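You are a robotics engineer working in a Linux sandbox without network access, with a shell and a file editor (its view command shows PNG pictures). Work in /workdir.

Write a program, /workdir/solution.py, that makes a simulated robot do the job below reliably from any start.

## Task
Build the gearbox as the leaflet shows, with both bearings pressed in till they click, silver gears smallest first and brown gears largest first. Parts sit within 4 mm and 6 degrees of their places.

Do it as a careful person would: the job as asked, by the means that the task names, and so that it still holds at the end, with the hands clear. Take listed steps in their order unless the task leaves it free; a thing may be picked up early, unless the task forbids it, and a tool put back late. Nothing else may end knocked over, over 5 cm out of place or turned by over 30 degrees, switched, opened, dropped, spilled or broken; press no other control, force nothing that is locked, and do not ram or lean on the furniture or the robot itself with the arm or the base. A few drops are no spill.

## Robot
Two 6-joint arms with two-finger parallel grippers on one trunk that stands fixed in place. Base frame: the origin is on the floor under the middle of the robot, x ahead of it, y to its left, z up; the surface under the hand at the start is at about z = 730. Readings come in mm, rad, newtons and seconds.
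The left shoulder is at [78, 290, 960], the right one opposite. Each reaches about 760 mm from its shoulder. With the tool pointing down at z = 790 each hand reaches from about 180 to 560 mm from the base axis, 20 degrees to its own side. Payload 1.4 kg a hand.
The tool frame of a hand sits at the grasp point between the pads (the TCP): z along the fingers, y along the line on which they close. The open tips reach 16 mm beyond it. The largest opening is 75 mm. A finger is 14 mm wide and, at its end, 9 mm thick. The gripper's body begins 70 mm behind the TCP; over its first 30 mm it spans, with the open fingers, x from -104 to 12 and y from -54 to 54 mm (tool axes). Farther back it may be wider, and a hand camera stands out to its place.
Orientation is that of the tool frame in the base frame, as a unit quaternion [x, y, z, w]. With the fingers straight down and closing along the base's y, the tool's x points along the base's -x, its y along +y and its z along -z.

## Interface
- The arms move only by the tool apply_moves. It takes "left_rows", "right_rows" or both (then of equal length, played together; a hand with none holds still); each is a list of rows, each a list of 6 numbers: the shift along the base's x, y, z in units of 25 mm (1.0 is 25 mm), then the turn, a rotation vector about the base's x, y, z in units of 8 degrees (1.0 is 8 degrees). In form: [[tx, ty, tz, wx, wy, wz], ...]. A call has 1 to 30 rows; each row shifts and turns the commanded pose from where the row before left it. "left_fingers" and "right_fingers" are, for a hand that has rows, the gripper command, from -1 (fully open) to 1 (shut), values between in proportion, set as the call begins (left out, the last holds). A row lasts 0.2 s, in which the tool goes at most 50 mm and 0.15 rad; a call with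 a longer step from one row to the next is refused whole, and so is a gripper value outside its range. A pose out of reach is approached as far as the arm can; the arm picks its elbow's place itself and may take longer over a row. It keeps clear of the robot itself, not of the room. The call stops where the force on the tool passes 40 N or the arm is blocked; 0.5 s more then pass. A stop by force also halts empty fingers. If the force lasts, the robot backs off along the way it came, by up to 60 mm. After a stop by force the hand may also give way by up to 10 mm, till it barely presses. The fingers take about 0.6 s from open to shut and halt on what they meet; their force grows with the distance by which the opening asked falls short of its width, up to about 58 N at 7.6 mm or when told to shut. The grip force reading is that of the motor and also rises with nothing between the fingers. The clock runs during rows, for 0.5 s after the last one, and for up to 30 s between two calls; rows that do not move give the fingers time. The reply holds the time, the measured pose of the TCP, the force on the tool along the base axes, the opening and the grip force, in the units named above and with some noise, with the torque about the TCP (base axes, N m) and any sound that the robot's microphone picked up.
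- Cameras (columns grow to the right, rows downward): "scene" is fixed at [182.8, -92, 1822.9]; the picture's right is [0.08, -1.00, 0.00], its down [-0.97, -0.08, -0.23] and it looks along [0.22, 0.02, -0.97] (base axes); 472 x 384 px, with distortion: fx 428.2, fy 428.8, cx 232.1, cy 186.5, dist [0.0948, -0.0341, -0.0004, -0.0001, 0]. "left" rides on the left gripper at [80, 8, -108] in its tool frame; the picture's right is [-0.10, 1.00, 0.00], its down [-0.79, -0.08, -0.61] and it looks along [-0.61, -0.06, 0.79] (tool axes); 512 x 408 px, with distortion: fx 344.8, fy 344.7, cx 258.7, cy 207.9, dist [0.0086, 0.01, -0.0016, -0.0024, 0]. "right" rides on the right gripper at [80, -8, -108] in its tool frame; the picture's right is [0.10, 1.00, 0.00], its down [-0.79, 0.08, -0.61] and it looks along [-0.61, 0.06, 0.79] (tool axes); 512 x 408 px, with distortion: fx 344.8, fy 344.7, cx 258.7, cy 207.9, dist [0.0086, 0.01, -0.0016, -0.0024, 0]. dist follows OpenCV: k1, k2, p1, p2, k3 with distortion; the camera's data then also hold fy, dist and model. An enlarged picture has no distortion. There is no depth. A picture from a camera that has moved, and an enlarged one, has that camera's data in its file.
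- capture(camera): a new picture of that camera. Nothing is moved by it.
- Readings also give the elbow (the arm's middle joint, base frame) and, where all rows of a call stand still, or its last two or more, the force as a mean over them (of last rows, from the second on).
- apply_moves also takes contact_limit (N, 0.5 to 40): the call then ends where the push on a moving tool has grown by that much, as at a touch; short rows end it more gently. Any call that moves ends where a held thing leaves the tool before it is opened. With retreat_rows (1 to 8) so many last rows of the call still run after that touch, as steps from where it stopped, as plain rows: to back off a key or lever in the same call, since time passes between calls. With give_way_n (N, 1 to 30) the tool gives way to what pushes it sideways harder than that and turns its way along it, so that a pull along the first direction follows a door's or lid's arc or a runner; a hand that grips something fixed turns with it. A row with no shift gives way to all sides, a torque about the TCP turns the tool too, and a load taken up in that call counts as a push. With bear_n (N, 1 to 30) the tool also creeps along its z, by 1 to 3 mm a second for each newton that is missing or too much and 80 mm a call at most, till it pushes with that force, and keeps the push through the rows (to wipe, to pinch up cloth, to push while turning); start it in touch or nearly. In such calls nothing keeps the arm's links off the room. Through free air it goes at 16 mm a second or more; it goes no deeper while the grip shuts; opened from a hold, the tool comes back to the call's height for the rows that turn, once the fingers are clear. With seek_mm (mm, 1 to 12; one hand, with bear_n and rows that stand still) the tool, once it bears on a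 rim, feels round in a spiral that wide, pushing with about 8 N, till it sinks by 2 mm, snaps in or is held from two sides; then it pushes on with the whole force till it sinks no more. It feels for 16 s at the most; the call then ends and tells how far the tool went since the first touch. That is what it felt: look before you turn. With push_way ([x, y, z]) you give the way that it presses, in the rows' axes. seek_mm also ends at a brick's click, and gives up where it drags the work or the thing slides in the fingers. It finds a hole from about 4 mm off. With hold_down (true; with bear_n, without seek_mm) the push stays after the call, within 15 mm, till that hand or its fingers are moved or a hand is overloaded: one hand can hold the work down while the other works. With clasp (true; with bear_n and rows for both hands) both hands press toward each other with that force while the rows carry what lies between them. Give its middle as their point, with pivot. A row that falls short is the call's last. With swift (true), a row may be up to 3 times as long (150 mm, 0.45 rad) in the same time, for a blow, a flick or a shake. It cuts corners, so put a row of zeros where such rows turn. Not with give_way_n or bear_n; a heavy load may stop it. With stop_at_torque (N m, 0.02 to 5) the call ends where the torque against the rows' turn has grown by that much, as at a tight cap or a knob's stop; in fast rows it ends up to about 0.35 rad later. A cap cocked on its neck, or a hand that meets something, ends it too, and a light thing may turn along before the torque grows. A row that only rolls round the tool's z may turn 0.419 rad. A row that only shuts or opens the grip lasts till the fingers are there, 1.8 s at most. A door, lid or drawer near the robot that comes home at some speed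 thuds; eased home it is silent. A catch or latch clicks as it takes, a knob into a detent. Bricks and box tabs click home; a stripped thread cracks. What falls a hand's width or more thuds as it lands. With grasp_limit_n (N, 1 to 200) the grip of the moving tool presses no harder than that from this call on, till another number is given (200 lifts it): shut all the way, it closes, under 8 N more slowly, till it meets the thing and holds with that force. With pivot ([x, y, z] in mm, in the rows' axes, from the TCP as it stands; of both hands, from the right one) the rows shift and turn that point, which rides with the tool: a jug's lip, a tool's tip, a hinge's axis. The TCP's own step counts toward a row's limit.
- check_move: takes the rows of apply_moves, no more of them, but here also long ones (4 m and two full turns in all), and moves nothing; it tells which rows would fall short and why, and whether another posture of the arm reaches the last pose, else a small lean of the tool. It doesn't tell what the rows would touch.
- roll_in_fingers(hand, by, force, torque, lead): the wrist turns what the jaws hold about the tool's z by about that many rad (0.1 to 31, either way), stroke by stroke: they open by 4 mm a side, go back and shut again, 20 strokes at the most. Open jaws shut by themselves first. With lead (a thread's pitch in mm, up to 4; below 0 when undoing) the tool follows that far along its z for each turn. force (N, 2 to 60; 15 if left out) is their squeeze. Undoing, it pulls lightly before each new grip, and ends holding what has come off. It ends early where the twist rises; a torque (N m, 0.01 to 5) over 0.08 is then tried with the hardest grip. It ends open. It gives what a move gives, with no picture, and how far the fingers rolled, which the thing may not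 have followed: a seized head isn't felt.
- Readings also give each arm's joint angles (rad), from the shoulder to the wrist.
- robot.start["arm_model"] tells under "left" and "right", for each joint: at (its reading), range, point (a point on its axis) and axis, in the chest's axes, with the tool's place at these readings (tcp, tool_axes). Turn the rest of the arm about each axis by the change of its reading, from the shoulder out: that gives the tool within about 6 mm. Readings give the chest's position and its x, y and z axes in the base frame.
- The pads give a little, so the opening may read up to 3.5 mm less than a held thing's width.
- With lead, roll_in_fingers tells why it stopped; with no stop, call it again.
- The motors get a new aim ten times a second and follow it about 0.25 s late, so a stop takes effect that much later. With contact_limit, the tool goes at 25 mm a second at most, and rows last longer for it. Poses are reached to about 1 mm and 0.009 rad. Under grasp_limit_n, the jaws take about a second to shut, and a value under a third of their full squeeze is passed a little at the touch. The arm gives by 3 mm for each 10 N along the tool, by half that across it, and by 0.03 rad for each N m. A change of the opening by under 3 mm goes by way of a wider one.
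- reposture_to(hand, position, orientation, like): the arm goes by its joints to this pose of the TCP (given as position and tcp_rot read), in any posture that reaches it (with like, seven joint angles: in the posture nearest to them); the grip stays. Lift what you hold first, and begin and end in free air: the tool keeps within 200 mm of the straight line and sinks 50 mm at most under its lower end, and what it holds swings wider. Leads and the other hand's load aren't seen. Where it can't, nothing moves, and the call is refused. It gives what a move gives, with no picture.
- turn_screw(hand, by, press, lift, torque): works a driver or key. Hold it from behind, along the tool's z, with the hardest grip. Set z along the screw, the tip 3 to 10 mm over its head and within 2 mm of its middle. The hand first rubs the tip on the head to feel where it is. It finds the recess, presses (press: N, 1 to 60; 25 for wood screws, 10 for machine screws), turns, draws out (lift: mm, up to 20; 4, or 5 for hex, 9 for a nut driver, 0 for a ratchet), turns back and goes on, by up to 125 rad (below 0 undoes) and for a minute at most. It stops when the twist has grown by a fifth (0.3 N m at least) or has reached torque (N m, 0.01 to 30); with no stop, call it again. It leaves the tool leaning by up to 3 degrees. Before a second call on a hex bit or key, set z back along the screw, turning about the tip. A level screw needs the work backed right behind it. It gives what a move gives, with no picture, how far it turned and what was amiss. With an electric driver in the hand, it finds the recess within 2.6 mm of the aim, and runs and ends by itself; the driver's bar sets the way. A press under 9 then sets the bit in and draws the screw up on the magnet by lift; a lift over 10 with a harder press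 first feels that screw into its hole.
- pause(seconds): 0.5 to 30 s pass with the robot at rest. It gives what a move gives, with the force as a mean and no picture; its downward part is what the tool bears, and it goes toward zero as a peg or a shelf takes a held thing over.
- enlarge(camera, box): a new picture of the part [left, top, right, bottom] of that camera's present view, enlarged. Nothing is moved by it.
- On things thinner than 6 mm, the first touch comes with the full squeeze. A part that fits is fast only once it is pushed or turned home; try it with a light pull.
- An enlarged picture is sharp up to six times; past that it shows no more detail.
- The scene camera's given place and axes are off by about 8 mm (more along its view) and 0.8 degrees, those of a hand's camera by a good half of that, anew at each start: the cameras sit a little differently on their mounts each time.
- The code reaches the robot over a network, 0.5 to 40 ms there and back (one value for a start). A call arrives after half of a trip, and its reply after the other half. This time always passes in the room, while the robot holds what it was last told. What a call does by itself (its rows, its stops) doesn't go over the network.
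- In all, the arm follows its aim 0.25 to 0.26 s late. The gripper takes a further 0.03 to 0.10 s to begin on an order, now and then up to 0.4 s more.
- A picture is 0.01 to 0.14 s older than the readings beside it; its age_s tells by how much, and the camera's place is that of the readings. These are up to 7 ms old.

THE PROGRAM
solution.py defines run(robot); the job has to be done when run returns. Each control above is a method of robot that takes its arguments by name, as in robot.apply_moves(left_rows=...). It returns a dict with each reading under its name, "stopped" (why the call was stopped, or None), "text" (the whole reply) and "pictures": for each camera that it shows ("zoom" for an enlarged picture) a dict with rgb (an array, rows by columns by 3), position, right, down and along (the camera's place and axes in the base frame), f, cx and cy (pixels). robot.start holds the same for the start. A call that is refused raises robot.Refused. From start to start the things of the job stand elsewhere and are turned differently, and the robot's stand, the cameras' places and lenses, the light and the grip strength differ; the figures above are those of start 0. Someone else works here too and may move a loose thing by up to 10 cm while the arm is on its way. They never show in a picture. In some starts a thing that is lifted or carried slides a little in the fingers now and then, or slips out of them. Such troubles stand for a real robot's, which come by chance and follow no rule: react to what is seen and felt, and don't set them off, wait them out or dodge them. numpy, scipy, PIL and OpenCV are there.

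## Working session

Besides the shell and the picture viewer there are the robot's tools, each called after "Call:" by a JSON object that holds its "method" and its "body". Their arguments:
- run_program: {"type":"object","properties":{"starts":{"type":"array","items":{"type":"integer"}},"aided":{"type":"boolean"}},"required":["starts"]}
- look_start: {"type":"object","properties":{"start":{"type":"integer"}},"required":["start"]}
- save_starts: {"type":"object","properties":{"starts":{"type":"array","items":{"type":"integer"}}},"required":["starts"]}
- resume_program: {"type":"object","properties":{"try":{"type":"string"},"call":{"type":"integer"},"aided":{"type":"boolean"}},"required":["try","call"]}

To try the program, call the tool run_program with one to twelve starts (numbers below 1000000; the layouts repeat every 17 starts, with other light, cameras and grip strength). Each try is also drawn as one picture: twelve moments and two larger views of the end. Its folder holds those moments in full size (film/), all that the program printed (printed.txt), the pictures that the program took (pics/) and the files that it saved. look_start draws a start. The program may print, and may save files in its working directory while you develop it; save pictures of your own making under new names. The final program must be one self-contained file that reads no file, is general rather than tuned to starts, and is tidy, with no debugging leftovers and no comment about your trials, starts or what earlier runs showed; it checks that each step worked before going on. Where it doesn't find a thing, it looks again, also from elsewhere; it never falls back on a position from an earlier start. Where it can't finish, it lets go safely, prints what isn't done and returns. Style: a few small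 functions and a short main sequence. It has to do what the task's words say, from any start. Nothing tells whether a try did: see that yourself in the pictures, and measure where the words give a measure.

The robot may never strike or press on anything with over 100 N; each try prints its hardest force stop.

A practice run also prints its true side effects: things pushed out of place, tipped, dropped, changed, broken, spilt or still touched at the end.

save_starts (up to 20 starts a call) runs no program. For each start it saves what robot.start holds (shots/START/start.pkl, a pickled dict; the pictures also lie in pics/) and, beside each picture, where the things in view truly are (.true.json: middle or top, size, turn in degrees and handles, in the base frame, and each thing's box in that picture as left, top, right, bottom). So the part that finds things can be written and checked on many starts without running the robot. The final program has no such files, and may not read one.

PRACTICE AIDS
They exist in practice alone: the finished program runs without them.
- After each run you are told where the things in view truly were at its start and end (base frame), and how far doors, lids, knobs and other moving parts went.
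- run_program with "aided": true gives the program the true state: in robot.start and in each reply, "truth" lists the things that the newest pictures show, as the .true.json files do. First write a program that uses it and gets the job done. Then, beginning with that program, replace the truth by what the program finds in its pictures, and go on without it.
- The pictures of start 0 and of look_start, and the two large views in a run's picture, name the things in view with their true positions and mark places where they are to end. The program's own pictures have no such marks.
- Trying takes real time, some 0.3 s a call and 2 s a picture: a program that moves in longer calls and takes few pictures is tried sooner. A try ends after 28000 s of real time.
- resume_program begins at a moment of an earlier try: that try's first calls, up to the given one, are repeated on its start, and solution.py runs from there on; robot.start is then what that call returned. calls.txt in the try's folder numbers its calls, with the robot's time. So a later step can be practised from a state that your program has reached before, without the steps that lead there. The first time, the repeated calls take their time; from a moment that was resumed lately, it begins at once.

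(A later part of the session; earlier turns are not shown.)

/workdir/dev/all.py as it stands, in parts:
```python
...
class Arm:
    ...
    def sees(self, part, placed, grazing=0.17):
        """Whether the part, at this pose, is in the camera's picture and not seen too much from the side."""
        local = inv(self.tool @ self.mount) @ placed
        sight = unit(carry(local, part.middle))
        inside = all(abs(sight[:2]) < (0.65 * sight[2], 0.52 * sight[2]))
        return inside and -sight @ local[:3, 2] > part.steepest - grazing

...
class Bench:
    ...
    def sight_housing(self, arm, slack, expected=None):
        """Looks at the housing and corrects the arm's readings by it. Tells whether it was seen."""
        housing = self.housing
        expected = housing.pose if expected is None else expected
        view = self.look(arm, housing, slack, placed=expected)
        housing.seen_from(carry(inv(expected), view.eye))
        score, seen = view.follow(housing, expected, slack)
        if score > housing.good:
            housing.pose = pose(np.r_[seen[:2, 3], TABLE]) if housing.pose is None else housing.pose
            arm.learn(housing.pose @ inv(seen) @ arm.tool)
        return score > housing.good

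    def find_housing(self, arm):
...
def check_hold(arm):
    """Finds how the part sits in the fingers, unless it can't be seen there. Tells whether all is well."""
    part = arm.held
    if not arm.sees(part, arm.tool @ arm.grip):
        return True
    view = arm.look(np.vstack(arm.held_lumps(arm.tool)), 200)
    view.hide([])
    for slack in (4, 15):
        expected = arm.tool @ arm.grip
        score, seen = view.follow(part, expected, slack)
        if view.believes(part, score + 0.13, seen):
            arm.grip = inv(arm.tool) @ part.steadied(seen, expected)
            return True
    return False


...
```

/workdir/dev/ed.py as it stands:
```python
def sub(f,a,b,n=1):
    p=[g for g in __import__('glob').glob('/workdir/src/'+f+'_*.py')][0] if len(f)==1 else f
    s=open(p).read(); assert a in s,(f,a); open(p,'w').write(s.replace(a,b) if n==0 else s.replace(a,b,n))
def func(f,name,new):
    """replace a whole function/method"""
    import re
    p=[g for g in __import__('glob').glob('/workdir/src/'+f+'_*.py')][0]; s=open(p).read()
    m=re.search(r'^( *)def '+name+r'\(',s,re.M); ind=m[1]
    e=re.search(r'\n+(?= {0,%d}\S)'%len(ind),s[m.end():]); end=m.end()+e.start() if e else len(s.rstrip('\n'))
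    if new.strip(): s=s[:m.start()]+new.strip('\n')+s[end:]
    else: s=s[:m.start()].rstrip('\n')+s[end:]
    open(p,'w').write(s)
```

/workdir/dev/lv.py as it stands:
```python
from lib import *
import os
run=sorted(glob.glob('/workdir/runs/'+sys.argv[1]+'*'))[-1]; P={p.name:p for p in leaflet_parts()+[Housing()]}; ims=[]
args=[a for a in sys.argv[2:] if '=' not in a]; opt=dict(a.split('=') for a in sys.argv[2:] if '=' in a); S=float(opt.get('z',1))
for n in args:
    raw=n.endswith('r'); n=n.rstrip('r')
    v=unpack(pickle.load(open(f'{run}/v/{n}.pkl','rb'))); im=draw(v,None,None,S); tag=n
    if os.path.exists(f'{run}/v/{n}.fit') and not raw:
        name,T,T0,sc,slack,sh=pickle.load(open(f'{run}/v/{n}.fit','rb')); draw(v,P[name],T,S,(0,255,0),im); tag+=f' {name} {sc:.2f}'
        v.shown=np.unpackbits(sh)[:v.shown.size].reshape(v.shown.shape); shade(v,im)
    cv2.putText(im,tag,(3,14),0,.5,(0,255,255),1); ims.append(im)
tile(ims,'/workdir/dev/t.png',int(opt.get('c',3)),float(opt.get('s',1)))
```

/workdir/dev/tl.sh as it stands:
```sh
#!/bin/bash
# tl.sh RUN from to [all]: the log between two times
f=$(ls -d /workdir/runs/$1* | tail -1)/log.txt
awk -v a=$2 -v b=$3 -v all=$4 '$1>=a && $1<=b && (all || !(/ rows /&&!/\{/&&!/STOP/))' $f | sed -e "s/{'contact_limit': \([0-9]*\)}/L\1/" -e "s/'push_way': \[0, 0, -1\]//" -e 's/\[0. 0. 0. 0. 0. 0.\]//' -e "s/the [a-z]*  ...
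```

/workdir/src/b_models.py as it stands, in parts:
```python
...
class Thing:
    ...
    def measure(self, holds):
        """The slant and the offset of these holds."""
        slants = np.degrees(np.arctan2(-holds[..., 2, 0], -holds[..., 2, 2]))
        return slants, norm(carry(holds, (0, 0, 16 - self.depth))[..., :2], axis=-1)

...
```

```bash
cd /workdir/dev; ./tl.sh 040_start63 380 482; ./tl.sh 040_start65 566 668
```

```text
 382.4 == deliver left silver shaft calls 217
 382.4 see#86 silver shaft 0.61 c1.0 [307.6 188. 852.4] d [-0.1 -1.8 -0.1] tilt 91.8
 382.4 hold silver shaft [0.8 -0.1 12. ] slant -48.9 side 0.7 w 15.1
 382.4 == place left silver shaft calls 218
 389.7 see#87 housing 0.75 c1.0 [369.5 -0.7 752.4] d [-2.3 -1.1 2.4] tilt 0.9
 389.7 err [-17. -17.3 100.2] tilt 2.1
 395.5 l rows 20 [16.3 15.4 -72.4 2. -0.7 -0.2] L14 -> [362.7 20.3 827.1] F [-0.1 3. 0.1] w 15.1 s0.56 
 395.5 see#88 silver shaft 0.49 c1.0 [372.6 28.3 808.2] d [0.8 2.4 -3. ] tilt 3.1
 395.5 hold silver shaft [-0.3 -1.4 15.4] slant -47.6 side 2.6 w 15.1
 395.5 see#89 housing 0.73 c1.0 [371.8 0.2 749.1] d [-0. -0.2 -0.9] tilt 0.2
 395.5 err [0.8 8.6 27.1] tilt 3.1
 398.2 l rows 8 [0. -6.8 -2.7 -3. -0.6 9. ] L14 -> [365.1 11.8 827.7] F [-1.2 3.1 0. ] w 15.1 s0.52 
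 398.2 see#90 housing 0.77 c1.0 [371.1 0.5 750.3] d [-0.7 0. 0.3] tilt 0.3
 398.2 err [3. -1.5 26.2] tilt 1.4
 400.2 l rows 6 [-1.7 2.2 -1.9 -0.7 1.2 0.3] L14 -> [361.7 14.4 829. ] F [-0.3 1.2 0.2] w 15.1 s0.49 
 400.2 see#91 housing 0.76 c1.0 [372.8 1.2 750.3] d [1. 0.7 0.3] tilt 0.1
 400.2 err [-0.9 1.2 26.6] tilt 0.3
 402.1 l rows 6 [1.2 -1.1 -2.5 -0. 0.3 -0.1] L14 -> [361.6 12.8 824.2] F [0.1 2.5 0.1] w 15.1 s0.47 
 402.1 see#92 housing 0.77 c1.0 [370.4 0.5 750. ] d [-1.4 0.1 0. ] tilt 0.1
 402.1 err [-0.7 -0.2 22.3] tilt 0.5
 402.1 steer off 0.69
 404.6 l rows 7 [0. 0. -28.4 0. -0. -0. ] L13 -> [369.3 15.4 819.2] F [-1.3 -1.3 1.6] w 15.5 s0.61 STOP force
 404.6 see#93 housing 0.78 c1.0 [373.1 1.8 748.9] d [1.3 1.3 -1.1] tilt 0.1
 404.6 err [6.9 3.6 19.4] tilt 5.2
 424.2 l rows 10 {'bear_n': 15, , 'seek_mm': 6} -> [360.8 20.2 810.2] F [3.3 -1.8 4.9] w 15.1 s0.71 went: [-2.5, 9.3, -8.6]
 424.2 see#94 housing 0.74 c1.0 [368.2 -1.4 748.3] d [-3.5 -1.9 -1.7] tilt 0.5
 424.2 err [9.7 12.6 12. ] tilt 9.6
 424.2 SOUND pop clicks 1
 426.2 see#95 silver shaft 0.56 c1.0 [370.8 28.8 804.3] d [-2.3 -2.3 3.5] tilt 4.1
 426.2 hold silver shaft [1.2 -0.9 11.4] slant -54.4 side 1.9 w 15.1
 426.2 see#96 housing 0.76 c1.0 [373. 0.7 754.3] d [1.2 0.2 4.3] tilt 0.6
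 426.2 err [-1.2 3.9 18.2] tilt 3.9
 428.9 l rows 8 [2.2 -7.4 5.6 3.8 1.1 -0.3] L14 -> [357.9 19.6 821.1] F [0.4 2.3 2.1] w 15.1 s0.60 
 428.9 see#97 housing 0.75 c1.0 [372.8 -0.6 748.3] d [1. -1.1 -1.7] tilt 0.2
 428.9 err [-9.1 6.2 26.4] tilt 3.1
 431.1 l rows 7 [6.5 -5. -2.6 -1.2 -2.8 -0.1] L14 -> [360.7 16.8 816.8] F [-1.1 4.9 1.4] w 15.1 s0.62 
 431.1 see#98 housing 0.77 c1.0 [371.2 0.8 750.3] d [-0.5 0.4 0.3] tilt 0.1
 431.1 err [-3.9 1.5 20. ] tilt 1.9
 435.3 l rows 7 [2.4 -0.5 4. -1. -1.5 -0.2] L14 -> [363.7 14.3 818. ] F [-0.4 2.1 -0.7] w 15.1 s0.63 
 435.3 see#99 housing 0.75 c1.0 [371.9 1.1 749.5] d [0.1 0.6 -0.5] tilt 0.0
 435.3 err [-1.4 -1.6 21.2] tilt 0.9
 439.5 l rows 7 [1. 0.9 2.7 0.8 -0.4 -0.3] L14 -> [365.9 15.2 821.1] F [-0.9 3.8 0.9] w 15.1 s0.64 
 439.5 see#100 housing 0.76 c1.0 [372.1 -0.8 752.1] d [0.3 -1.2 2.1] tilt 0.1
 439.5 err [0.1 -0.3 24.3] tilt 0.4
 439.5 steer off 0.32
 443.8 l rows 7 [0. 0. -30.3 -0. 0. 0. ] L13 -> [365.4 19.8 806.7] F [-1.9 -4.1 0.5] w 15.1 s0.69 STOP force
 443.8 see#101 housing 0.74 c1.0 [373. 2.5 748.3] d [1.2 2. -1.7] tilt 0.1
 443.8 err [0.2 2.8 11.9] tilt 1.9
 464.8 l rows 10 {'bear_n': 15, , 'seek_mm': 9} -> [360. 23.1 801.9] F [-0.6 0.3 4.8] w 15.1 s0.69 STOP it sank and bears again, or is h went: [-2.1, 5.6, -5.0]
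 464.8 see#102 housing 0.73 c1.0 [371.9 0.9 748.4] d [0.1 0.5 -1.6] tilt 0.2
 464.8 err [0. 3.1 6.6] tilt 4.1
 466.9 l rows 3 fingers 0.34 -> [360.2 22.8 803.8] F [-1. -0.8 1.4] w 24.2 s0.69 
 472.1 == make_fast silver shaft calls 258
 472.1 == inspect silver shaft calls 258
 472.1 see#103 housing 0.69 c1.0 [369.7 0.7 752.4] d [-2.1 0.2 2.4] tilt 0.1
 472.1 see#104 silver shaft 0.03 c0.0 [361.1 33.8 788.2] d [-9. 6.4 -0.4] tilt 15.3
 472.1 see#105 silver shaft 0.32 c1.0 [374.7 80.5 759. ] d [4.6 53.1 -29.5] tilt 1.8
 481.6 see#106 housing 0.77 c1.0 [372.4 2.4 748.5] d [0.7 2. -1.5] tilt 0.2
 481.6 see#107 silver shaft 0.78 c1.0 [372.1 22.2 783.3] d [2. -5.2 -5.2] tilt 0.9
 481.6 MISFIT silver shaft True [0.4 0.1 1.3] 0.9
 481.6 == press left silver shaft calls 265
 568.8 == deliver right silver shaft calls 328
 568.8 see#119 silver shaft 0.63 c1.0 [511.3 -156.3 854.2] d [-0.6 -0.1 -0. ] tilt 93.3
 568.8 hold silver shaft [0.9 0.5 11.7] slant -50.0 side -0.8 w 15.5
 568.8 == place right silver shaft calls 329
 581.1 see#120 housing 0.76 c1.0 [307.1 -62.2 752.8] d [-6.3 2.7 2.8] tilt 0.6
 581.1 err [7.4 -0.6 93.4] tilt 1.5
 586.2 r rows 17 [-6.1 -0.1 -65.6 0.7 1.3 -0.1] L14 -> [318.4 -50.6 827. ] F [-1.7 -0.2 1.1] w 15.5 s0.39 
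 586.2 see#121 silver shaft 0.47 c1.0 [313.4 -44.1 814.2] d [1.9 0.8 0.3] tilt 2.4
 586.2 hold silver shaft [0.7 1.9 10.9] slant -51.3 side -3.7 w 15.5
 586.2 see#122 housing 0.79 c1.0 [313.5 -66.3 748.2] d [0.1 -1.4 -1.8] tilt 0.1
 586.2 err [1.3 1.1 34. ] tilt 2.4
 588.8 r rows 8 [-0.4 -1.5 -10.1 -0.4 2.4 -9.8] L14 -> [316.1 -51.8 816.5] F [-3.5 -0.8 -0.3] w 15.5 s0.48 
 588.8 see#123 housing 0.79 c1.0 [313.3 -64.5 749.4] d [-0.1 0.4 -0.6] tilt 0.3
 588.8 err [-0.5 -1.2 22.6] tilt 0.8
 590.9 r rows 7 [1.1 0.8 1.3 0.4 0.7 -0.5] L14 -> [320.3 -50.8 818. ] F [-3.4 -1.2 0.4] w 15.5 s0.50 
 590.9 see#124 housing 0.77 c1.0 [314.8 -65.2 748.2] d [1.4 -0.3 -1.8] tilt 0.1
 590.9 err [2.7 1. 22.7] tilt 0.5
 593.1 r rows 7 [-2.3 -1.2 1.2 0.3 0.4 0.2] L14 -> [317.5 -51. 821.8] F [-2.8 -0.3 0.1] w 15.5 s0.51 
 593.1 see#125 housing 0.79 c1.0 [312.6 -65.1 751.1] d [-0.8 -0.2 1.1] tilt 0.1
 593.1 err [1.2 0.6 25.1] tilt 0.1
 595.0 r rows 6 [-1.1 -0.6 -1.1 0. 0. 0.4] L14 -> [316.5 -52.7 820.3] F [-2. -0.4 0.3] w 15.5 s0.51 
 595.0 see#126 housing 0.79 c1.0 [313. -64.3 749.8] d [-0.4 0.6 -0.2] tilt 0.1
 595.0 err [-0.6 -0.9 24.2] tilt 0.3
 595.0 steer off 1.05
 597.3 r rows 7 [0. 0. -30.2 -0. -0. 0. ] L13 -> [316.2 -47.6 816.3] F [1.7 -1. 1.3] w 15.5 s0.66 STOP force
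 597.3 see#127 housing 0.79 c1.0 [312.2 -62.6 750. ] d [-1.2 2.3 -0. ] tilt 0.1
 597.3 err [-3.8 7.4 22.4] tilt 6.6
 616.8 r rows 10 {'bear_n': 15, , 'seek_mm': 6} -> [318.5 -55.7 814.2] F [-3.2 0.2 8.7] w 15.5 s0.61 went: [0.8, -4.0, -0.2]
 616.8 see#128 housing 0.78 c1.0 [313.9 -68. 747.6] d [0.5 -3.1 -2.4] tilt 0.5
 616.8 err [-4.4 3. 22.5] tilt 7.3
 618.0 see#129 silver shaft 0.49 c1.0 [311.5 -46.2 805.1] d [-1.9 -0.3 -1.2] tilt 7.7
 618.0 hold silver shaft [0.1 0.7 12.4] slant -50.8 side -1.2 w 15.5
 618.0 see#130 housing 0.78 c1.0 [313. -66.3 752.1] d [-0.4 -1.4 2.1] tilt 0.1
 618.0 err [-6.7 -0.4 21.3] tilt 7.6
 620.5 r rows 8 [0.7 2.8 4.1 -0.9 -7.5 8.4] L14 -> [318.5 -52.7 818.9] F [-2.1 1. 3.9] w 15.5 s0.39 
 620.5 see#131 housing 0.78 c1.0 [313.9 -63.3 749.7] d [0.5 1.6 -0.3] tilt 0.3
 620.5 err [-1.9 -3.8 20.9] tilt 1.7
 622.6 r rows 7 [3. 2.6 2.8 1.2 1.2 -0.5] L14 -> [321.6 -53.7 819.1] F [-1.7 -1.2 5.3] w 15.5 s0.40 
 622.6 see#132 housing 0.78 c1.0 [313.6 -64.4 750.9] d [0.2 0.5 0.9] tilt 0.1
 622.6 err [3.4 -3.8 20.9] tilt 1.4
 624.8 r rows 7 [-2.2 3.3 2.9 0.6 1.3 -0.2] L14 -> [322.4 -51.2 819.2] F [-0.4 1.3 3.8] w 15.5 s0.41 
 624.8 see#133 housing 0.78 c1.0 [313. -64.2 751.1] d [-0.4 0.7 1.1] tilt 0.2
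 624.8 err [3.9 -0.5 20.9] tilt 1.1
 626.9 r rows 7 [-3. 0.2 3. 0.3 1. -0.4] L14 -> [319.5 -51.7 818.3] F [-4.7 -0.5 1.2] w 15.5 s0.40 
 626.9 see#134 housing 0.79 c1.0 [314.3 -64.8 749.6] d [0.9 0.1 -0.4] tilt 0.0
 626.9 err [-0.7 -0.8 20.9] tilt 0.6
 626.9 steer off 1.10
 629.1 r rows 6 [0. 0. -27. 0. 0. 0.] L13 -> [316.6 -48.6 817. ] F [3.4 0.1 1.8] w 15.5 s0.53 STOP force
 629.1 see#135 housing 0.77 c1.0 [312.4 -63.7 749.7] d [-1. 1.2 -0.3] tilt 0.1
 629.1 err [-5.2 3.8 21.2] tilt 5.0
 646.6 r rows 10 {'bear_n': 15, , 'seek_mm': 9} -> [307.3 -52.7 810.8] F [-4.3 0.9 7.9] w 15.5 s0.58 went: [-12.0, -1.2, -4.5]
 646.6 see#136 housing 0.79 c1.0 [313.2 -67.8 747.9] d [-0.2 -2.9 -2.1] tilt 0.6
 646.6 err [-20.5 4.6 17.5] tilt 8.7
 647.9 see#137 silver shaft 0.47 c1.0 [300.6 -43.8 802.6] d [0. 0. 0.] tilt 6.3
 647.9 hold silver shaft [0.1 0.7 12.4] slant -50.8 side -1.2 w 15.5
 647.9 see#138 housing 0.79 c1.0 [315. -63.5 753.4] d [1.6 1.4 3.4] tilt 0.2
 647.9 err [-18.6 -0.8 17.3] tilt 6.1
 650.7 r rows 9 [13.3 2.6 7.9 -1.5 -5.9 2. ] L14 -> [321.6 -54. 816.4] F [-4.2 0.1 2.7] w 15.5 s0.37 
 650.7 see#139 housing 0.79 c1.0 [312.6 -67.4 748.2] d [-0.8 -2.5 -1.8] tilt 0.4
 650.7 err [4.3 -3.3 20.9] tilt 2.5
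 652.8 r rows 7 [-2.1 2.5 2.7 0.8 2.4 -0.9] L14 -> [323.7 -49.8 819.9] F [-2.9 -0.5 0.8] w 15.5 s0.40 
 652.8 see#140 housing 0.79 c1.0 [313.4 -62.6 751.5] d [0. 2.3 1.5] tilt 0.3
 652.8 err [3.6 -1.9 20.9] tilt 1.3
 655.0 r rows 7 [-2.7 1.1 2.9 0.8 0.9 -0.2] L14 -> [319.3 -52. 817.7] F [-2.3 -1.3 -0.1] w 15.5 s0.40 
 655.0 see#141 housing 0.78 c1.0 [313.6 -65. 749.4] d [0.2 -0.1 -0.6] tilt 0.2
 655.0 err [-1.1 -1.9 21.6] tilt 0.6
 657.1 r rows 7 [1.1 1.3 2.3 0.6 0. -0.3] L14 -> [320.8 -51.4 818.9] F [-2.3 -0.1 0.2] w 15.5 s0.42 
 657.1 see#142 housing 0.78 c1.0 [313. -64.4 751. ] d [-0.4 0.5 1. ] tilt 0.1
 657.1 err [1.3 -0.3 22.2] tilt 0.2
 657.1 steer off 1.36
 659.3 r rows 7 [0. 0. -28.2 0. 0. 0. ] L13 -> [320.4 -49.1 797.8] F [-1.5 -1.8 7. ] w 15.5 s0.45 
 659.3 see#143 housing 0.76 c1.0 [312.6 -64.6 749.5] d [-0.8 0.3 -0.5] tilt 0.1
 659.3 err [0.8 1.1 1.9] tilt 1.0
 660.8 r rows 3 fingers 0.34 -> [322.4 -48.9 798.6] F [1.9 0.5 5.3] w 24.0 s0.47 
 665.8 == make_fast silver shaft calls 383
 665.8 == inspect silver shaft calls 383
 665.8 see#144 housing 0.77 c1.0 [314.2 -66.5 751.3] d [0.8 -1.6 1.3] tilt 0.2
 665.8 see#145 silver shaft 0.46 c1.0 [315.5 -47.6 792.4] d [0.8 -5. 8.5] tilt 4.1
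 665.8 MISFIT silver shaft False [2.1 -4.4 10.4] 4.1
 665.8 == pick silver shaft calls 385
 665.8 plan silver shaft cost 1.5 left slant 20 off 0 pitch 18 head 32 skew 0 play 14 at [315.5 -47.6 792.4]
```

```bash
cd /workdir/dev; python3 lv.py 040_start63 86 88 95; cp t.png a.png; python3 lv.py 040_start65 119 121 129; python3 -c "
import cv2,numpy as np
cv2.imwrite('t.png',np.vstack([cv2.imread(f) for f in ('a.png','t.png')]))"; grep -B1 "hold .*slant -5" ../runs/040_start{56,62,45}/log.txt | cut -c8-150
```

```text
/040_start56/log.txt- 230.7   see#77 small bearing 0.82 c1.0 [227.8 122.  846.1] d [ 0.6  0.1 -0. ] tilt 1.2
/040_start56/log.txt: 230.7  hold small bearing [-1.6  0.4 16.4] slant -5.1 side -0.0 w 26.5

/040_start56/log.txt- 248.5   see#79 small bearing 0.79 c1.0 [338.1 -55.2 771.8] d [0. 0. 0.] tilt 0.5
/040_start56/log.txt: 248.5  hold small bearing [-1.6  0.4 16.4] slant -5.1 side -0.0 w 26.5

/040_start56/log.txt- 671.6   see#151 silver shaft 0.61 c1.0 [ 309.4 -255.4  851.7] d [-0.4  1.6 -0.4] tilt 92.9
/040_start56/log.txt: 671.6  hold silver shaft [-0.2  0.3 11.4] slant -50.4 side -0.3 w 15.3

/040_start56/log.txt- 688.9   see#153 silver shaft 0.51 c1.0 [335.9 -58.8 810.5] d [ 0.1 -0.2 -0.5] tilt 1.5
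/040_start56/log.txt: 688.9  hold silver shaft [-0.7  0.2 11.7] slant -51.0 side -0.2 w 15.3

/040_start62/log.txt- 785.8   see#178 brown shaft 0.59 c0.8 [459.1 184.  855.4] d [ 0.2 -0.5 -0.2] tilt 93.2
/040_start62/log.txt: 785.8  hold brown shaft [ 1.1 -0.6 12.6] slant -50.6 side -0.5 w 19.7

/040_start62/log.txt- 804.4   see#180 brown shaft 0.63 c1.0 [ 492.7 -150.8  811.7] d [-0.2 -0.1 -0. ] tilt 1.2
/040_start62/log.txt: 804.4  hold brown shaft [ 1.  -0.5 12.5] slant -50.9 side -0.6 w 19.7

/040_start45/log.txt- 765.7   see#160 brown shaft 0.57 c1.0 [470.8 188.5 855.1] d [0. 0. 0.] tilt 93.2
/040_start45/log.txt: 765.7  hold brown shaft [ 0.5 -0.  10.5] slant -50.6 side -0.0 w 19.4
```

View /workdir/dev/t.png

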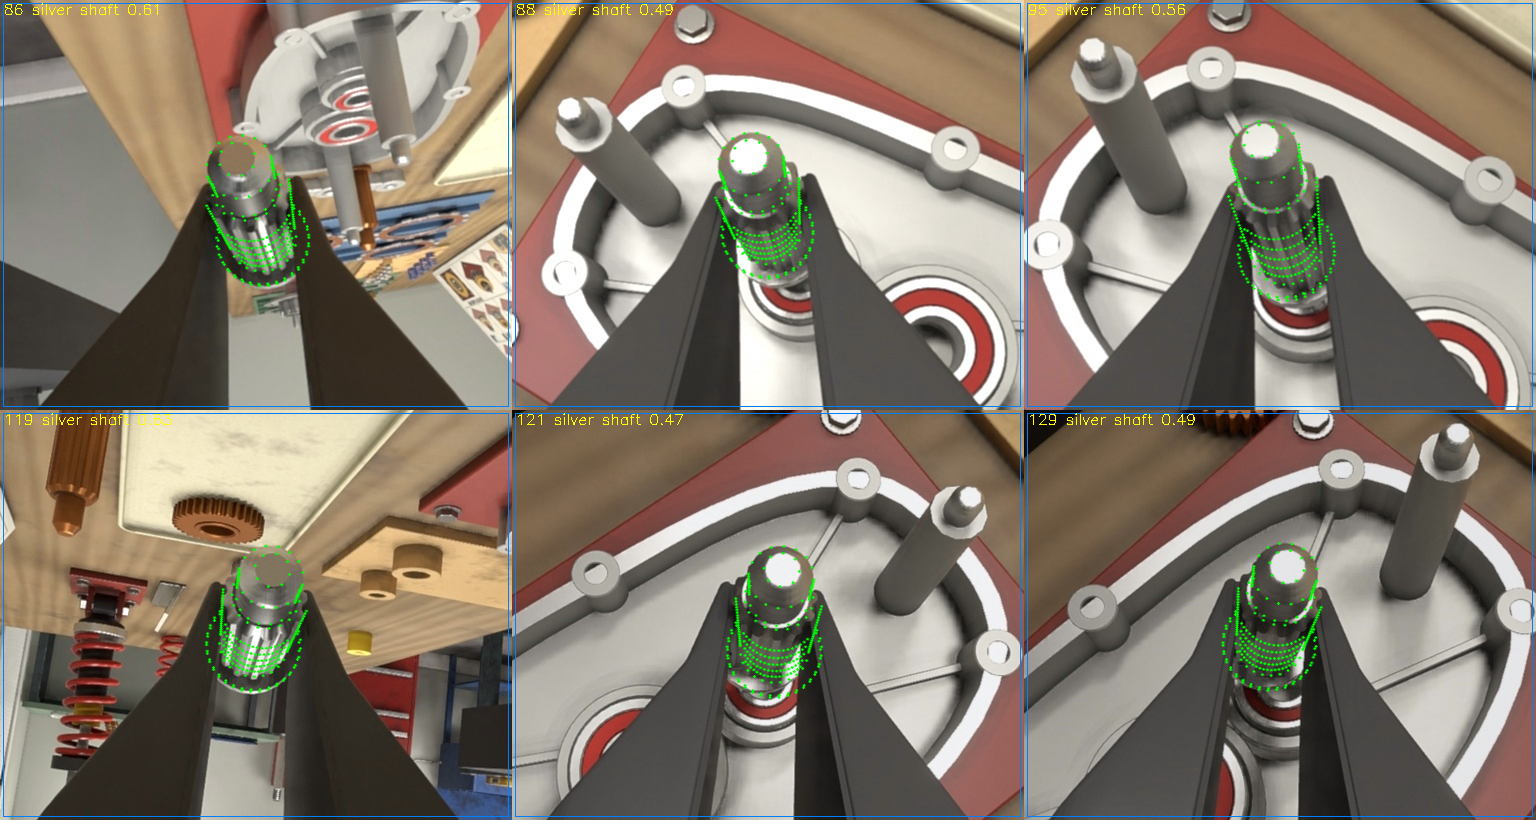

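```bash
cd /workdir/dev; cat > e1.py <<'E'
import sys; sys.path.insert(0,'/workdir/dev')
from ed import *
sub('g','''    if not arm.sees(part, arm.tool @ arm.grip):
        return True
''','''    end_on = isinstance(part, Shaft) and -65 < part.measure(inv(arm.grip))[0] < 0
    if end_on or not arm.sees(part, arm.tool @ arm.grip):
        return True
''')
E
python3 e1.py; ./tl.sh 040_start62 583 637 | cut -c1-170; echo; ./tl.sh 040_start56 345 368; ./tl.sh 040_start56 500 540
```

```text
 583.6 l rows 9 [0.4 -0.1 -37.5 0. -0. 0. ] L14 -> [476.9 27.8 793.1] F [0.3 0.7 1.1] w 31.0 s0.00 
 583.6 see#141 silver shaft 0.65 c1.0 [482.1 26.6 773.8] d [-0.8 -0.6 0.4] tilt 0.9
 585.5 l rows 5 fingers 1 -> [479.3 28.6 792.1] F [-2.8 2.4 -0.4] w 15.1 s0.00 
 590.0 l rows 3 fingers 0.18 -> [480.5 27. 872.1] F [-1. 1.5 0.2] w 30.2 s0.00 
 590.0 PRINT Trying again: the silver shaft is not where it should be.
 590.0 == survey
 593.0 find#142 silver shaft 0.67 [468. -94. 778.] t129 | 0.66 [458. -70. 805.] t128 | 0.64 [471. -101. 771.] t129
 593.0 see#143 silver shaft 0.53 c0.8 [467.7 -94.2 778.5] d [0. 0. 0.] tilt 128.9
 593.0 map silver shaft [468 -94 778] 0.53; brown shaft [409 207 740] 0.70; large brown gear [679 -39 742] 0.67; small silver gear [394 -132 736] 0.81; medium brown gear 
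 593.0 == pick silver shaft calls 357
 593.0 plan silver shaft cost 41.0 right slant -90 off 0 pitch 41 head 91 skew 0 play 14 at [467.7 -94.2 778.5]
 607.2 see#144 housing 0.73 c1.0 [491.2 -133.1 750.7] d [0.3 1.5 0.7] tilt 0.2
 607.2 see#145 silver shaft 0.16 c1.0 [479.2 -103.6 747.4] d [11.5 -9.4 -31.1] tilt 127.0
 607.2 PRINT Trying again: the silver shaft is not where it should be.
 611.0 see#146 housing 0.72 c1.0 [490.6 -134.9 750.5] d [-0.3 -0.4 0.5] tilt 0.1
 611.0 see#147 silver shaft 0.23 c1.0 [503.8 -132.7 741.2] d [12.9 -19.7 -40.8] tilt 5.9
 611.0 == survey
 613.2 find#148 silver shaft 0.61 [488. 23. 774.] t1 | 0.55 [489. 25. 767.] t16 | 0.54 [478. 7. 787.] t30
 613.2 see#149 silver shaft 0.73 c1.0 [488. 23.2 773.7] d [0. 0. 0.] tilt 1.1
 620.6 find#150 silver shaft 0.58 [492. -154. 761.] t58 | 0.51 [571. -248. 747.] t71 | 0.47 [529. -215. 774.] t70
 620.6 map silver shaft [488 23 774] 0.73; brown shaft [409 207 740] 0.70; large brown gear [679 -39 742] 0.67; small silver gear [394 -132 736] 0.81; medium brown gear [
 620.6 == pick silver shaft calls 374
 620.6 plan silver shaft cost 2.7 left slant 25 off 0 pitch 24 head 42 skew 0 play 14 at [488. 23.2 773.7]
 636.5 see#151 housing 0.73 c1.0 [488. -129.9 748.1] d [-2.8 4.7 -1.9] tilt 0.7
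 636.5 see#152 silver shaft 0.74 c1.0 [489.3 21.6 775.6] d [1.3 -1.6 1.9] tilt 0.4
 636.5 plan silver shaft cost 2.5 left slant 25 off 0 pitch 25 head -30 skew 0 play 14 at [489.3 21.6 775.6]

 353.2 see#97 housing 0.66 c1.0 [336.9 -77.4 749.1] d [0.2 1.5 -0.9] tilt 0.1
 353.2 err [9.1 -30.6 93.1] tilt 0.4
 361.0 r rows 22 [-9.4 30.6 -76.1 0. -0.4 -0.8] L14 -> [339. -106.9 791.4] F [0.2 0.7 0.8] w 38.5 s0.05 
 361.0 see#98 large bearing 0.48 c0.5 [337. -101.4 777.3] d [0. 0. 0.] tilt 0.4
 361.0 see#98 large bearing 0.48 c0.5 [336.9 -101.4 777. ] d [-0.1 0. -0.2] tilt 0.3
 361.0 hold large bearing [3.7 0.2 15.1] slant 35.4 side 0.0 w 38.5
 361.0 see#99 housing 0.46 c1.0 [335.5 -78.6 749.9] d [-1.3 0.3 -0.1] tilt 0.2
 361.0 see#100 housing 0.46 c1.0 [335.5 -78.8 750. ] d [-1.3 0.2 0. ] tilt 0.0
 361.0 see#101 housing 0.46 c1.0 [335.5 -78.7 750.1] d [-1.3 0.2 0.1] tilt 0.0
 361.0 PRINT Trying again: lost sight of the housing.
 367.4 == deliver right large bearing calls 219
 367.4 == set_down right calls 219
 501.4 see#124 housing 0.85 c1.0 [335.1 -74.9 745.6] d [-1.6 4. -4.4] tilt 0.3
 501.4 see#125 silver shaft 0.61 c1.0 [461.6 32.1 748.1] d [0.6 -4.5 5.6] tilt 100.9
 501.4 plan silver shaft cost 44.5 right slant 100 off 0 pitch 33 head -5 skew 0 play 14 at [461.6 32.1 748.1]
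 519.1 r rows 3 fingers 0.18 -> [466.8 -7.8 866.2] F [4.4 0.8 -0.3] w 30.4 s0.00 
 524.7 r rows 21 [2.6 33.8 -70. 0.4 -0.5 0.2] L14 -> [468.9 29.4 800. ] F [-4.1 -1.6 1.5] w 30.4 s0.00 
 524.7 see#127 silver shaft 0.66 c1.0 [463.7 32.9 747.7] d [2. 0.7 -0.4] tilt 100.3
 526.8 r rows 7 [1.7 -3.9 -20.7 -1. -1.1 -1.1] L14 -> [471.9 24.8 782.3] F [0.2 0.2 1.8] w 30.4 s0.00 
 526.8 see#128 silver shaft 0.70 c1.0 [463.2 32.3 746.8] d [-0.5 -0.6 -0.9] tilt 100.9
 526.8 steer off 1.54
 528.7 r rows 6 [-1.3 -0.3 -26.6 -0. -0. 0. ] L14 -> [468.4 25.8 759.9] F [-3.2 -4.2 9.1] w 30.2 s0.00 
 528.7 see#129 silver shaft 0.63 c1.0 [461.8 35.8 745. ] d [-1.4 3.5 -1.8] tilt 100.8
 529.8 r rows 2 [-0.2 1.6 -5.9 0. -0. -0. ] L14 -> [468.6 27. 758.5] F [-2.5 -8. 16.7] w 30.1 s0.00 
 529.8 see#130 silver shaft 0.66 c1.0 [461.2 35.9 744.2] d [-0.6 0.1 -0.7] tilt 101.1
 530.9 r rows 2 [-0.5 1.6 -5.7 -0. 0. -0. ] L14 -> [468.2 34. 758.3] F [-3.5 -7.1 16.8] w 30.0 s0.00 
 530.9 see#131 silver shaft 0.66 c1.0 [462.2 43.7 743.7] d [1. 7.9 -0.5] tilt 100.8
 532.0 r rows 2 [-0.4 2.5 -6. -0. 0. 0. ] L14 -> [469.4 38.4 757.8] F [-1.8 -10.1 22.8] w 29.9 s0.02 
 532.0 see#132 silver shaft 0.66 c1.0 [463. 46.4 741.9] d [0.8 2.6 -1.8] tilt 101.2
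 532.0 PRINT Trying again: the fingers did not get down round the silver shaft.
 538.8 == pick silver shaft calls 315
 538.8 plan silver shaft cost 557.5 left slant 100 off 0 pitch 87 head 10 skew 0 play 14 at [463. 46.4 741.9]
```

```bash
cd /workdir/dev; python3 lv.py 040_start56 98 99r 128 129 132 125
```

```text
(no output)
```

View /workdir/dev/t.png

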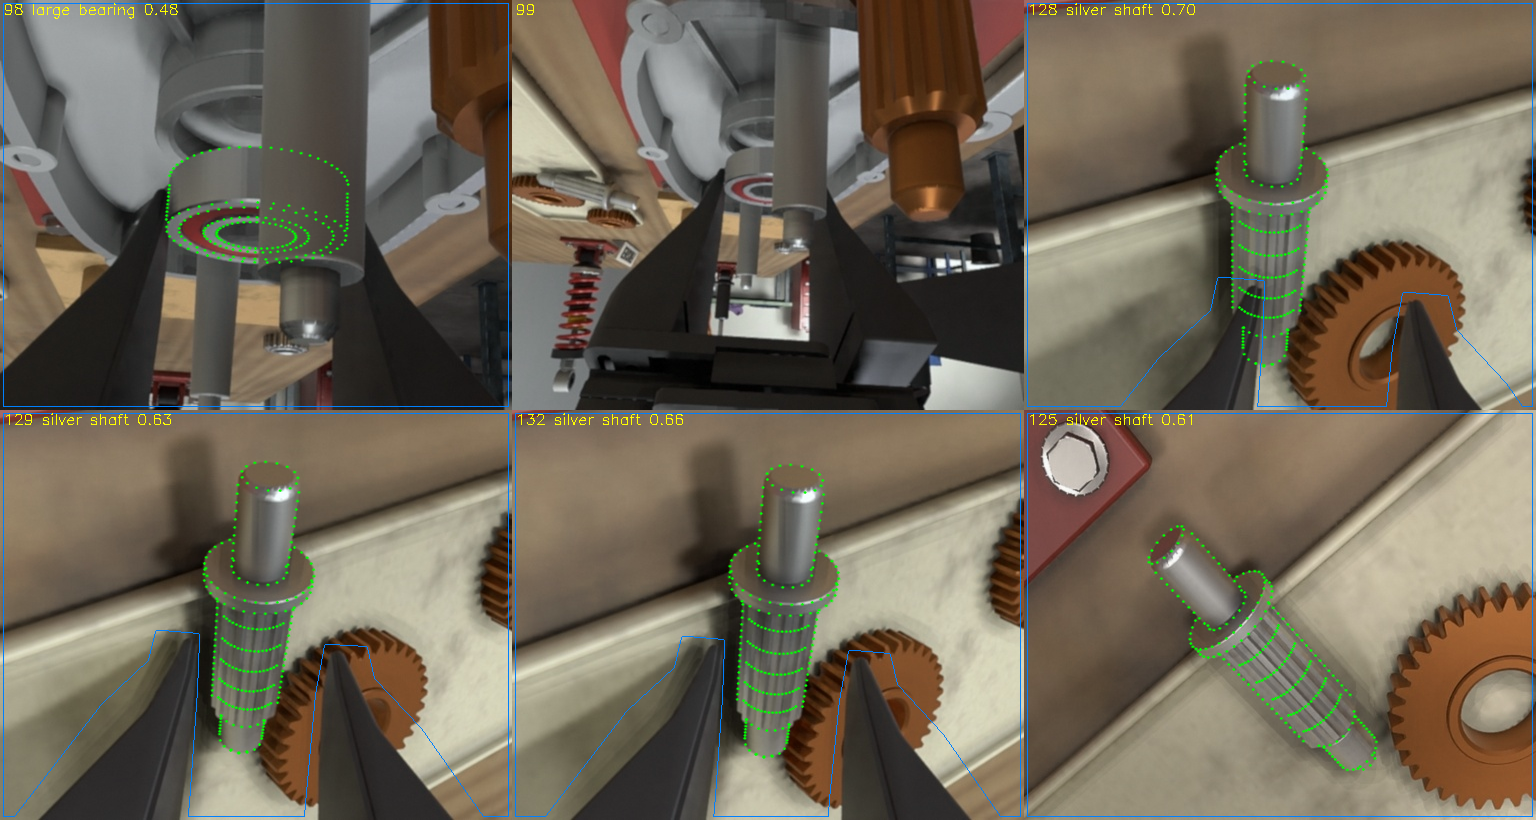

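```bash
cd /workdir/runs; grep -h "see#.* housing 0\.[0-4]" 03[3-9]*/log.txt 040*/log.txt | awk '$1>100' | sed 's/  */ /g' | cut -c1-100 | sort -k4 | awk 'NR%2==0' | tail -40; grep -h "see#.* housing" 039*/log.txt | awk '{b=int($4*20)/20; c[b]++} END{for(k in c) print k, c[k]}' | sort -n | tr '\n' ';'
```

```text
 860.8 see#179 housing 0.06 c1.0 [ 320.8 -125.6 747.9] d [ 2.3 4. -2.1] tilt 9.9
 356.8 see#84 housing 0.10 c1.0 [356.3 -58.3 776.6] d [19.2 15.7 26.6] tilt 4.7
 495.8 see#122 housing 0.11 c1.0 [416.8 -34.2 749.7] d [ 1.8 -1. -0.3] tilt 7.2
 593.1 see#130 housing 0.11 c1.0 [442.6 -56.1 744.8] d [24.5 4.6 -5.2] tilt 1.3
 538.9 see#124 housing 0.12 c1.0 [419.8 -37.6 737.5] d [ 2.8 19.7 -12.5] tilt 7.1
 864.4 see#210 housing 0.15 c1.0 [344.1 -90.3 734.3] d [ 1.9 25. -15.7] tilt 22.5
 937.6 see#192 housing 0.16 c1.0 [394.6 55.7 688.9] d [ 71.6 -29.7 -61.1] tilt 6.0
 821.0 see#162 housing 0.19 c1.0 [338.8 7.6 730.4] d [ -0.2 -4.3 -19.6] tilt 4.2
 150.4 see#44 housing 0.19 c1.0 [368.1 -84.2 721.6] d [ 25.8 31. -28.4] tilt 10.4
 980.9 see#207 housing 0.20 c1.0 [337.2 -76.3 742.6] d [ 0.9 2.9 -7.4] tilt 0.2
1058.9 see#229 housing 0.25 c1.0 [ 336.8 -103. 735.2] d [ -0. 9.7 -14.8] tilt 6.1
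 672.7 see#127 housing 0.27 c1.0 [394.2 -23.3 747.3] d [ 2.8 -0.3 -2.7] tilt 4.4
 624.4 see#156 housing 0.32 c1.0 [455.2 -52.5 784.8] d [ 36.4 -14.4 34.8] tilt 15.4
 333.0 see#76 housing 0.44 c1.0 [337.3 -77.9 748.7] d [ 1.1 1.2 -1.3] tilt 0.3
 361.0 see#99 housing 0.46 c1.0 [335.5 -78.6 749.9] d [-1.3 0.3 -0.1] tilt 0.2
 361.0 see#100 housing 0.46 c1.0 [335.5 -78.8 750. ] d [-1.3 0.2 0. ] tilt 0.0
0.1 1;0.15 4;0.2 1;0.25 3;0.35 5;0.4 3;0.5 3;0.55 10;0.6 45;0.65 89;0.7 176;0.75 380;0.8 213;0.85 66;0.9 9;
```

```bash
cd /workdir/dev; ./tl.sh 040_start61 196 305 | grep -v "see#.*housing" | cut -c1-150
```

```text
 202.4 l rows 20 [-6.8 -24.6 -74.1 -0.1 0.6 0.4] L14 -> [315.4 -101.6 792.8] F [-0.4 0.7 1.7] w 26.4 s0.00 
 202.4 see#54 small bearing 0.69 c1.0 [317.5 -109. 774.9] d [0. 0. 0.] tilt 0.3
 202.4 hold small bearing [0.8 -0.1 17.6] slant 24.7 side -0.0 w 26.4
 202.4 err [1.8 0.7 15. ] tilt 0.4
 205.1 l rows 5 [-1.8 -0.9 -6. 0.4 0.1 0.8] L14 -> [317.5 -99.4 786. ] F [-1.3 0.7 1.9] w 26.4 s0.00 
 205.1 err [-1.1 -1.6 9.5] tilt 0.5
 207.2 l rows 7 [1. 1.4 -0.4 0.5 -0.2 -0.2] L14 -> [316.9 -99.5 787.2] F [0. 0.5 1.2] w 26.4 s0.00 
 207.2 err [0.3 2. 9.2] tilt 0.4
 209.4 l rows 6 [-0.4 -2. -0.2 -0. -0.4 -0.5] L14 -> [318.2 -100.4 785.7] F [-0.1 0.5 1.4] w 26.4 s0.00 
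 209.4 err [0.3 -0.9 8.2] tilt 0.3
 209.4 steer off 0.96
 210.9 l rows 4 [0. 0. -14.2 -0. -0. -0. ] L13 -> [317.5 -99.4 778.4] F [-2.7 3.5 12.3] w 26.3 s0.00 
 210.9 err [-0.2 -1.1 1.7] tilt 0.2
 227.9 l rows 10 {'bear_n': 15, , 'seek_mm': 6} -> [312.6 -102.9 782.4] F [4.7 0.5 7.4] w 26.3 s0.00 went: [-1.8, -1.8, 1.1]
 227.9 err [-0.7 -3.2 2.9] tilt 3.9
 229.2 see#61 small bearing 0.26 c0.3 [302.8 -112.8 760.7] d [-3.4 -10.3 -8.3] tilt 7.7
 229.2 see#61 small bearing 0.32 c0.0 [312.5 -119.2 765.3] d [6.3 -16.7 -3.7] tilt 11.9
 229.2 hold small bearing [0.8 -0.1 17.6] slant 24.7 side -0.0 w 26.4
 229.2 err [-14.9 3.8 7. ] tilt 1.5
 232.2 l rows 9 [15.3 -3.6 1.8 -0.8 1.2 0.4] L14 -> [317.9 -99.8 791.5] F [-0.3 0.4 1.6] w 26.4 s0.00 
 232.2 err [-0.8 -0.8 15.5] tilt 0.4
 234.9 l rows 6 [0.8 0.8 -6.5 0. -0.4 -0.8] L14 -> [315.3 -99.9 786.6] F [0.2 -0.6 0.3] w 26.4 s0.00 
 234.9 err [-1.5 -0.6 9. ] tilt 0.4
 237.2 l rows 7 [1.5 0.5 0.1 0.3 -0.2 -0.1] L14 -> [317.5 -100.7 787.5] F [1.2 -0.2 0.5] w 26.4 s0.00 
 237.2 err [-1.4 -0.6 9.1] tilt 0.3
 240.1 l rows 7 [1.2 0.6 -0.1 0. -0.3 0.2] L14 -> [318.7 -100.2 785.4] F [-1.8 1.7 0.2] w 26.4 s0.00 
 240.1 err [-0.1 -0.3 8.3] tilt 0.3
 240.1 steer off 0.29
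 242.1 l rows 4 [0. 0. -14.3 -0. 0. 0. ] L13 -> [317.8 -100.1 776.3] F [-3.6 2.5 1.9] w 26.4 s0.00 STOP force
 242.1 err [0.4 -1.5 1.7] tilt 0.3
 259.4 l rows 10 {'bear_n': 15, , 'seek_mm': 9} -> [315.1 -104.5 779.3] F [4. 2.1 9.6] w 26.3 s0.00 went: [-1.0, -1.2, 0.1]
 259.4 err [-0.2 -2.5 1.6] tilt 1.4
 260.7 see#69 small bearing 0.58 c0.9 [317.6 -114.2 770.1] d [0.5 1.5 1. ] tilt 1.1
 260.7 hold small bearing [1.9 0.2 16. ] slant 24.7 side 0.0 w 26.3
 260.7 err [-2.5 -5.8 9.2] tilt 0.8
 264.4 l rows 10 [4. 5.7 -0.2 -0.4 0.8 -15.4] L14 -> [316.2 -99.7 791.7] F [0.6 -0.6 1.7] w 26.3 s0.00 
 264.4 err [-2. -0.9 16.3] tilt 1.3
 267.1 l rows 6 [1.6 1. -7.2 -0.2 -1.3 -0.1] L14 -> [316.3 -99.8 783.6] F [-2.1 1.9 0.4] w 26.3 s0.00 
 267.1 err [-3.4 -0.7 7.5] tilt 0.8
 269.3 l rows 7 [3.2 0.7 1.6 0.1 -0.8 0.3] L14 -> [318.4 -100.9 785. ] F [2. -1.4 0.5] w 26.3 s0.00 
 269.3 err [1.3 2.5 7.6] tilt 0.2
 271.5 l rows 7 [-1.4 -2.5 1.4 0.1 -0.2 0. ] L14 -> [319. -101.6 785.7] F [0. 0.4 2.5] w 26.3 s0.00 
 271.5 err [0.9 -1. 11. ] tilt 0.4
 271.5 steer off 1.38
 273.4 l rows 4 [0. 0. -17. -0. 0. 0.] L13 -> [318.7 -101.3 777.7] F [-2.4 3.4 1.3] w 26.3 s0.00 STOP force
 273.4 err [0.8 -0.8 2.7] tilt 0.2
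 290.7 l rows 10 {'bear_n': 15, , 'seek_mm': 9} -> [318.6 -103.7 778.1] F [1.7 3.6 11.2] w 26.8 s0.00 went: [0.1, -1.0, 0.3]
 290.7 err [0.7 -1.2 2.8] tilt 2.3
 292.6 l rows 3 fingers 0.04 -> [315.7 -104. 780.4] F [-2. 6.3 11.3] w 35.9 s0.00 
 296.4 == make_fast small bearing calls 170
 296.4 == inspect small bearing calls 170
 296.4 see#78 small bearing 0.94 c1.0 [318.5 -106.7 759.7] d [-0.9 1.1 -3.1] tilt 2.0
 296.4 MISFIT small bearing True [-0.2 -0.4 -0.3] 0.0
 296.4 == press left small bearing calls 172
 303.2 l rows 3 fingers 0.51 -> [314.8 -102.6 859.8] F [0.6 -1.1 0.3] w 18.4 s0.11 
```

```bash
cd /workdir/dev; cat > e1.py <<'E'
import sys; sys.path.insert(0,'/workdir/dev')
from ed import *
sub('e','''        housing = self.housing
        expected = housing.pose if expected is None else expected
''','''        housing, bar = self.housing, self.housing.good - 0.1 * (expected is None)
        expected = housing.pose if expected is None else expected
''')
sub('e','''        if score > housing.good:
            housing.pose =''','''        if score > bar:
            housing.pose =''')
sub('e','return score > housing.good\n','return score > bar\n')
E
python3 e1.py; grep -n "stopped on its way\|STOP" ../runs/039_start57/log.txt | grep -v "STOP force\|seek" | head; grep -B3 -A6 "stopped on its way" ../runs/039_start57/log.txt | cut -c1-200;  grep -B4 -A3 "stopped on its way" ../runs/039_start63/log.txt | cut -c1-200; grep -E "PRINT|plan brown" ../runs/039_start69/log.txt | cut -c1-150
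```

```text
133: 259.6   l rows 6 [  0.   0. -24.  -0.  -0.  -0.] {'contact_limit': 12} -> [367.9  15.4 777.9] F [ 1.  -2.2  3.4] w 18.2 s0.00 STOP the force on the tool changed by heard: snap
206: 374.1   l rows 6 [  0.   0. -24.   0.   0.   0.] {'contact_limit': 12} -> [367.3 -29.4 778.5] F [-3.   3.6  1.2] w 25.6 s0.00 STOP the force on the tool changed by heard: snap
250: 432.5   l rows 7 [  0.    0.  -29.9   0.   -0.    0. ] {'contact_limit': 13} -> [367.3  18.3 800.2] F [-3.1  1.8  0.9] w 15.2 s0.00 STOP the force on the tool changed by
295: 486.4   l rows 7 [  0.    0.  -29.9   0.   -0.   -0. ] {'contact_limit': 13} -> [369.  -24.1 801.8] F [ 0.7 -1.   3.5] w 19.2 s0.00 STOP the force on the tool changed by
385: 598.9   r rows 30 [-128.4  112.7   -6.7  -15.5  -10.5  174.8]  -> [ 537.2 -119.3  829.3] F [-21.6  -7.7  -4.6] w 29.1 s0.94 STOP the force on the tool passed its stops so far: 1, the hardest at 40 N
386: 598.9 PRINT Trying again: the right arm was stopped on its way.
400: 628.9   r rows 2 [ 0.  0. -3.  0.  0.  0.] {'contact_limit': 7} -> [ 301.4 -296.7  747.9] F [-1.7  0.   1. ] w 29.1 s0.00 STOP the force on the tool changed by stops so far: 1, the hardest at 40 N
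 590.5 == place right small silver gear calls 354
 590.5 HUMP 0.43 0.88 0.00 [  16.8  502.6  -96.1   -0.4    5.1 -104.5] [ 46.  438.7 -98.2   2.3  -4.6  63. ]
 598.9   r rows 30 [-128.4  112.7   -6.7  -15.5  -10.5  174.8]  -> [ 537.2 -119.3  829.3] F [-21.6  -7.7  -4.6] w 29.1 s0.94 STOP the force on the tool passed its stops so far: 1, the hardest at 40 N
 598.9 PRINT Trying again: the right arm was stopped on its way.
 601.1   r rows 1 [ 0.  0.  0. -0. -0.  0.]  -> [ 532.7 -120.7  821. ] F [-34.3 -11.4  -7.6] w 29.1 s0.93  stops so far: 1, the hardest at 40 N
 603.7   r rows 10 [-39.6 -14.6  43.   -0.   -0.   -0. ]  -> [ 497.4 -132.4  870.3] F [ 5.5  1.9 -0.4] w 29.1 s0.31  stops so far: 1, the hardest at 40 N
 603.7 == deliver right small silver gear calls 359
 603.7 == set_down right calls 359
 614.2   r rows 24 [-190.4 -159.   -11.9  -17.8    0.6   83.8]  -> [ 307.3 -290.6  864.3] F [ 1.6  0.  -1.2] w 29.1 s0.00  stops so far: 1, the hardest at 40 N
 620.6   r rows 20 [ -5.9  -4.4 -86.5  -1.2  -0.8   0.5] {'contact_limit': 14} -> [ 302.7 -297.2  778. ] F [-2.2  0.6  0.9] w 29.1 s0.00  stops so far: 1, the hardest at 40 N
 132.4  plan brown shaft cost 2.5 left slant 20 off 0 pitch 21 head 41 skew 0 play 14 at [284.5  51.4 781.9]
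 413.4  plan brown shaft cost 1.7 left slant 20 off 0 pitch 20 head -95 skew 0 play 14 at [285.9  53.5 774.9]
 419.4 PRINT Trying again: the brown shaft is not where it should be.
 423.2  plan brown shaft cost 47.4 left slant 120 off 0 pitch 29 head -17 skew 0 play 14 at [314.1  29.5 752.8]
 429.4  plan brown shaft cost 47.2 left slant 120 off 0 pitch 37 head -8 skew 0 play 14 at [316.1  26.7 760.7]
 443.5 PRINT Trying again: the brown shaft is not where it should be.
 460.2  plan brown shaft cost 49.1 left slant 65 off 2 pitch 32 head 0 skew -8 play 12 at [336.9  21.1 741. ]
 468.9  plan brown shaft cost 48.9 left slant 110 off 0 pitch 21 head 3 skew 0 play 14 at [337.1  22.1 743.2]
 493.5 PRINT Trying again: the fingers did not get down round the brown shaft.
 499.9  plan brown shaft cost 58.8 left slant 65 off 2 pitch 33 head -9 skew 0 play 12 at [332.2  21.6 739.8]
 505.3  plan brown shaft cost 48.6 left slant 65 off 2 pitch 34 head -10 skew 0 play 14 at [337.1  22.2 743.5]
 533.5 PRINT Trying again: the fingers did not get down round the brown shaft.
 538.7  plan brown shaft cost 58.0 left slant 65 off 2 pitch 33 head 1 skew -8 play 12 at [332.3  25.3 740.4]
 544.8  plan brown shaft cost 57.3 right slant 120 off 0 pitch 27 head 2 skew 0 play 14 at [337.   22.4 743.7]
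 575.7 PRINT Trying again: the fingers did not get down round the brown shaft.
 582.2  plan brown shaft cost 63.9 left slant 90 off 0 pitch 16 head -2 skew 0 play 14 at [336.3  20.4 739.5]
 594.9  plan brown shaft cost 58.3 left slant 65 off 2 pitch 33 head -10 skew 0 play 14 at [337.2  22.  743.2]
 626.4 PRINT Trying again: the fingers did not get down round the brown shaft.
 638.8  plan brown shaft cost 58.8 left slant 65 off 2 pitch 34 head -10 skew 0 play 7 at [327.8  25.7 732.5]
 646.1  plan brown shaft cost 64.9 left slant 100 off 0 pitch 17 head 1 skew 0 play 14 at [336.8  22.4 744.4]
 709.2  plan brown shaft cost 31.7 left slant 65 off 2 pitch 29 head 2 skew 0 play 14 at [315.6 224.9 739.2]
 713.1  plan brown shaft cost 32.7 left slant 65 off 2 pitch 30 head 2 skew 0 play 14 at [316.4 225.5 740.1]
 770.8  plan brown shaft cost 2.4 left slant 20 off 0 pitch 22 head -16 skew 0 play 14 at [463.6 205.6 763.7]
 776.5  plan brown shaft cost 1.9 left slant 20 off 0 pitch 20 head -11 skew 0 play 14 at [465.7 206.1 767.8]
1232.1 PRINT The gearbox is built.
```

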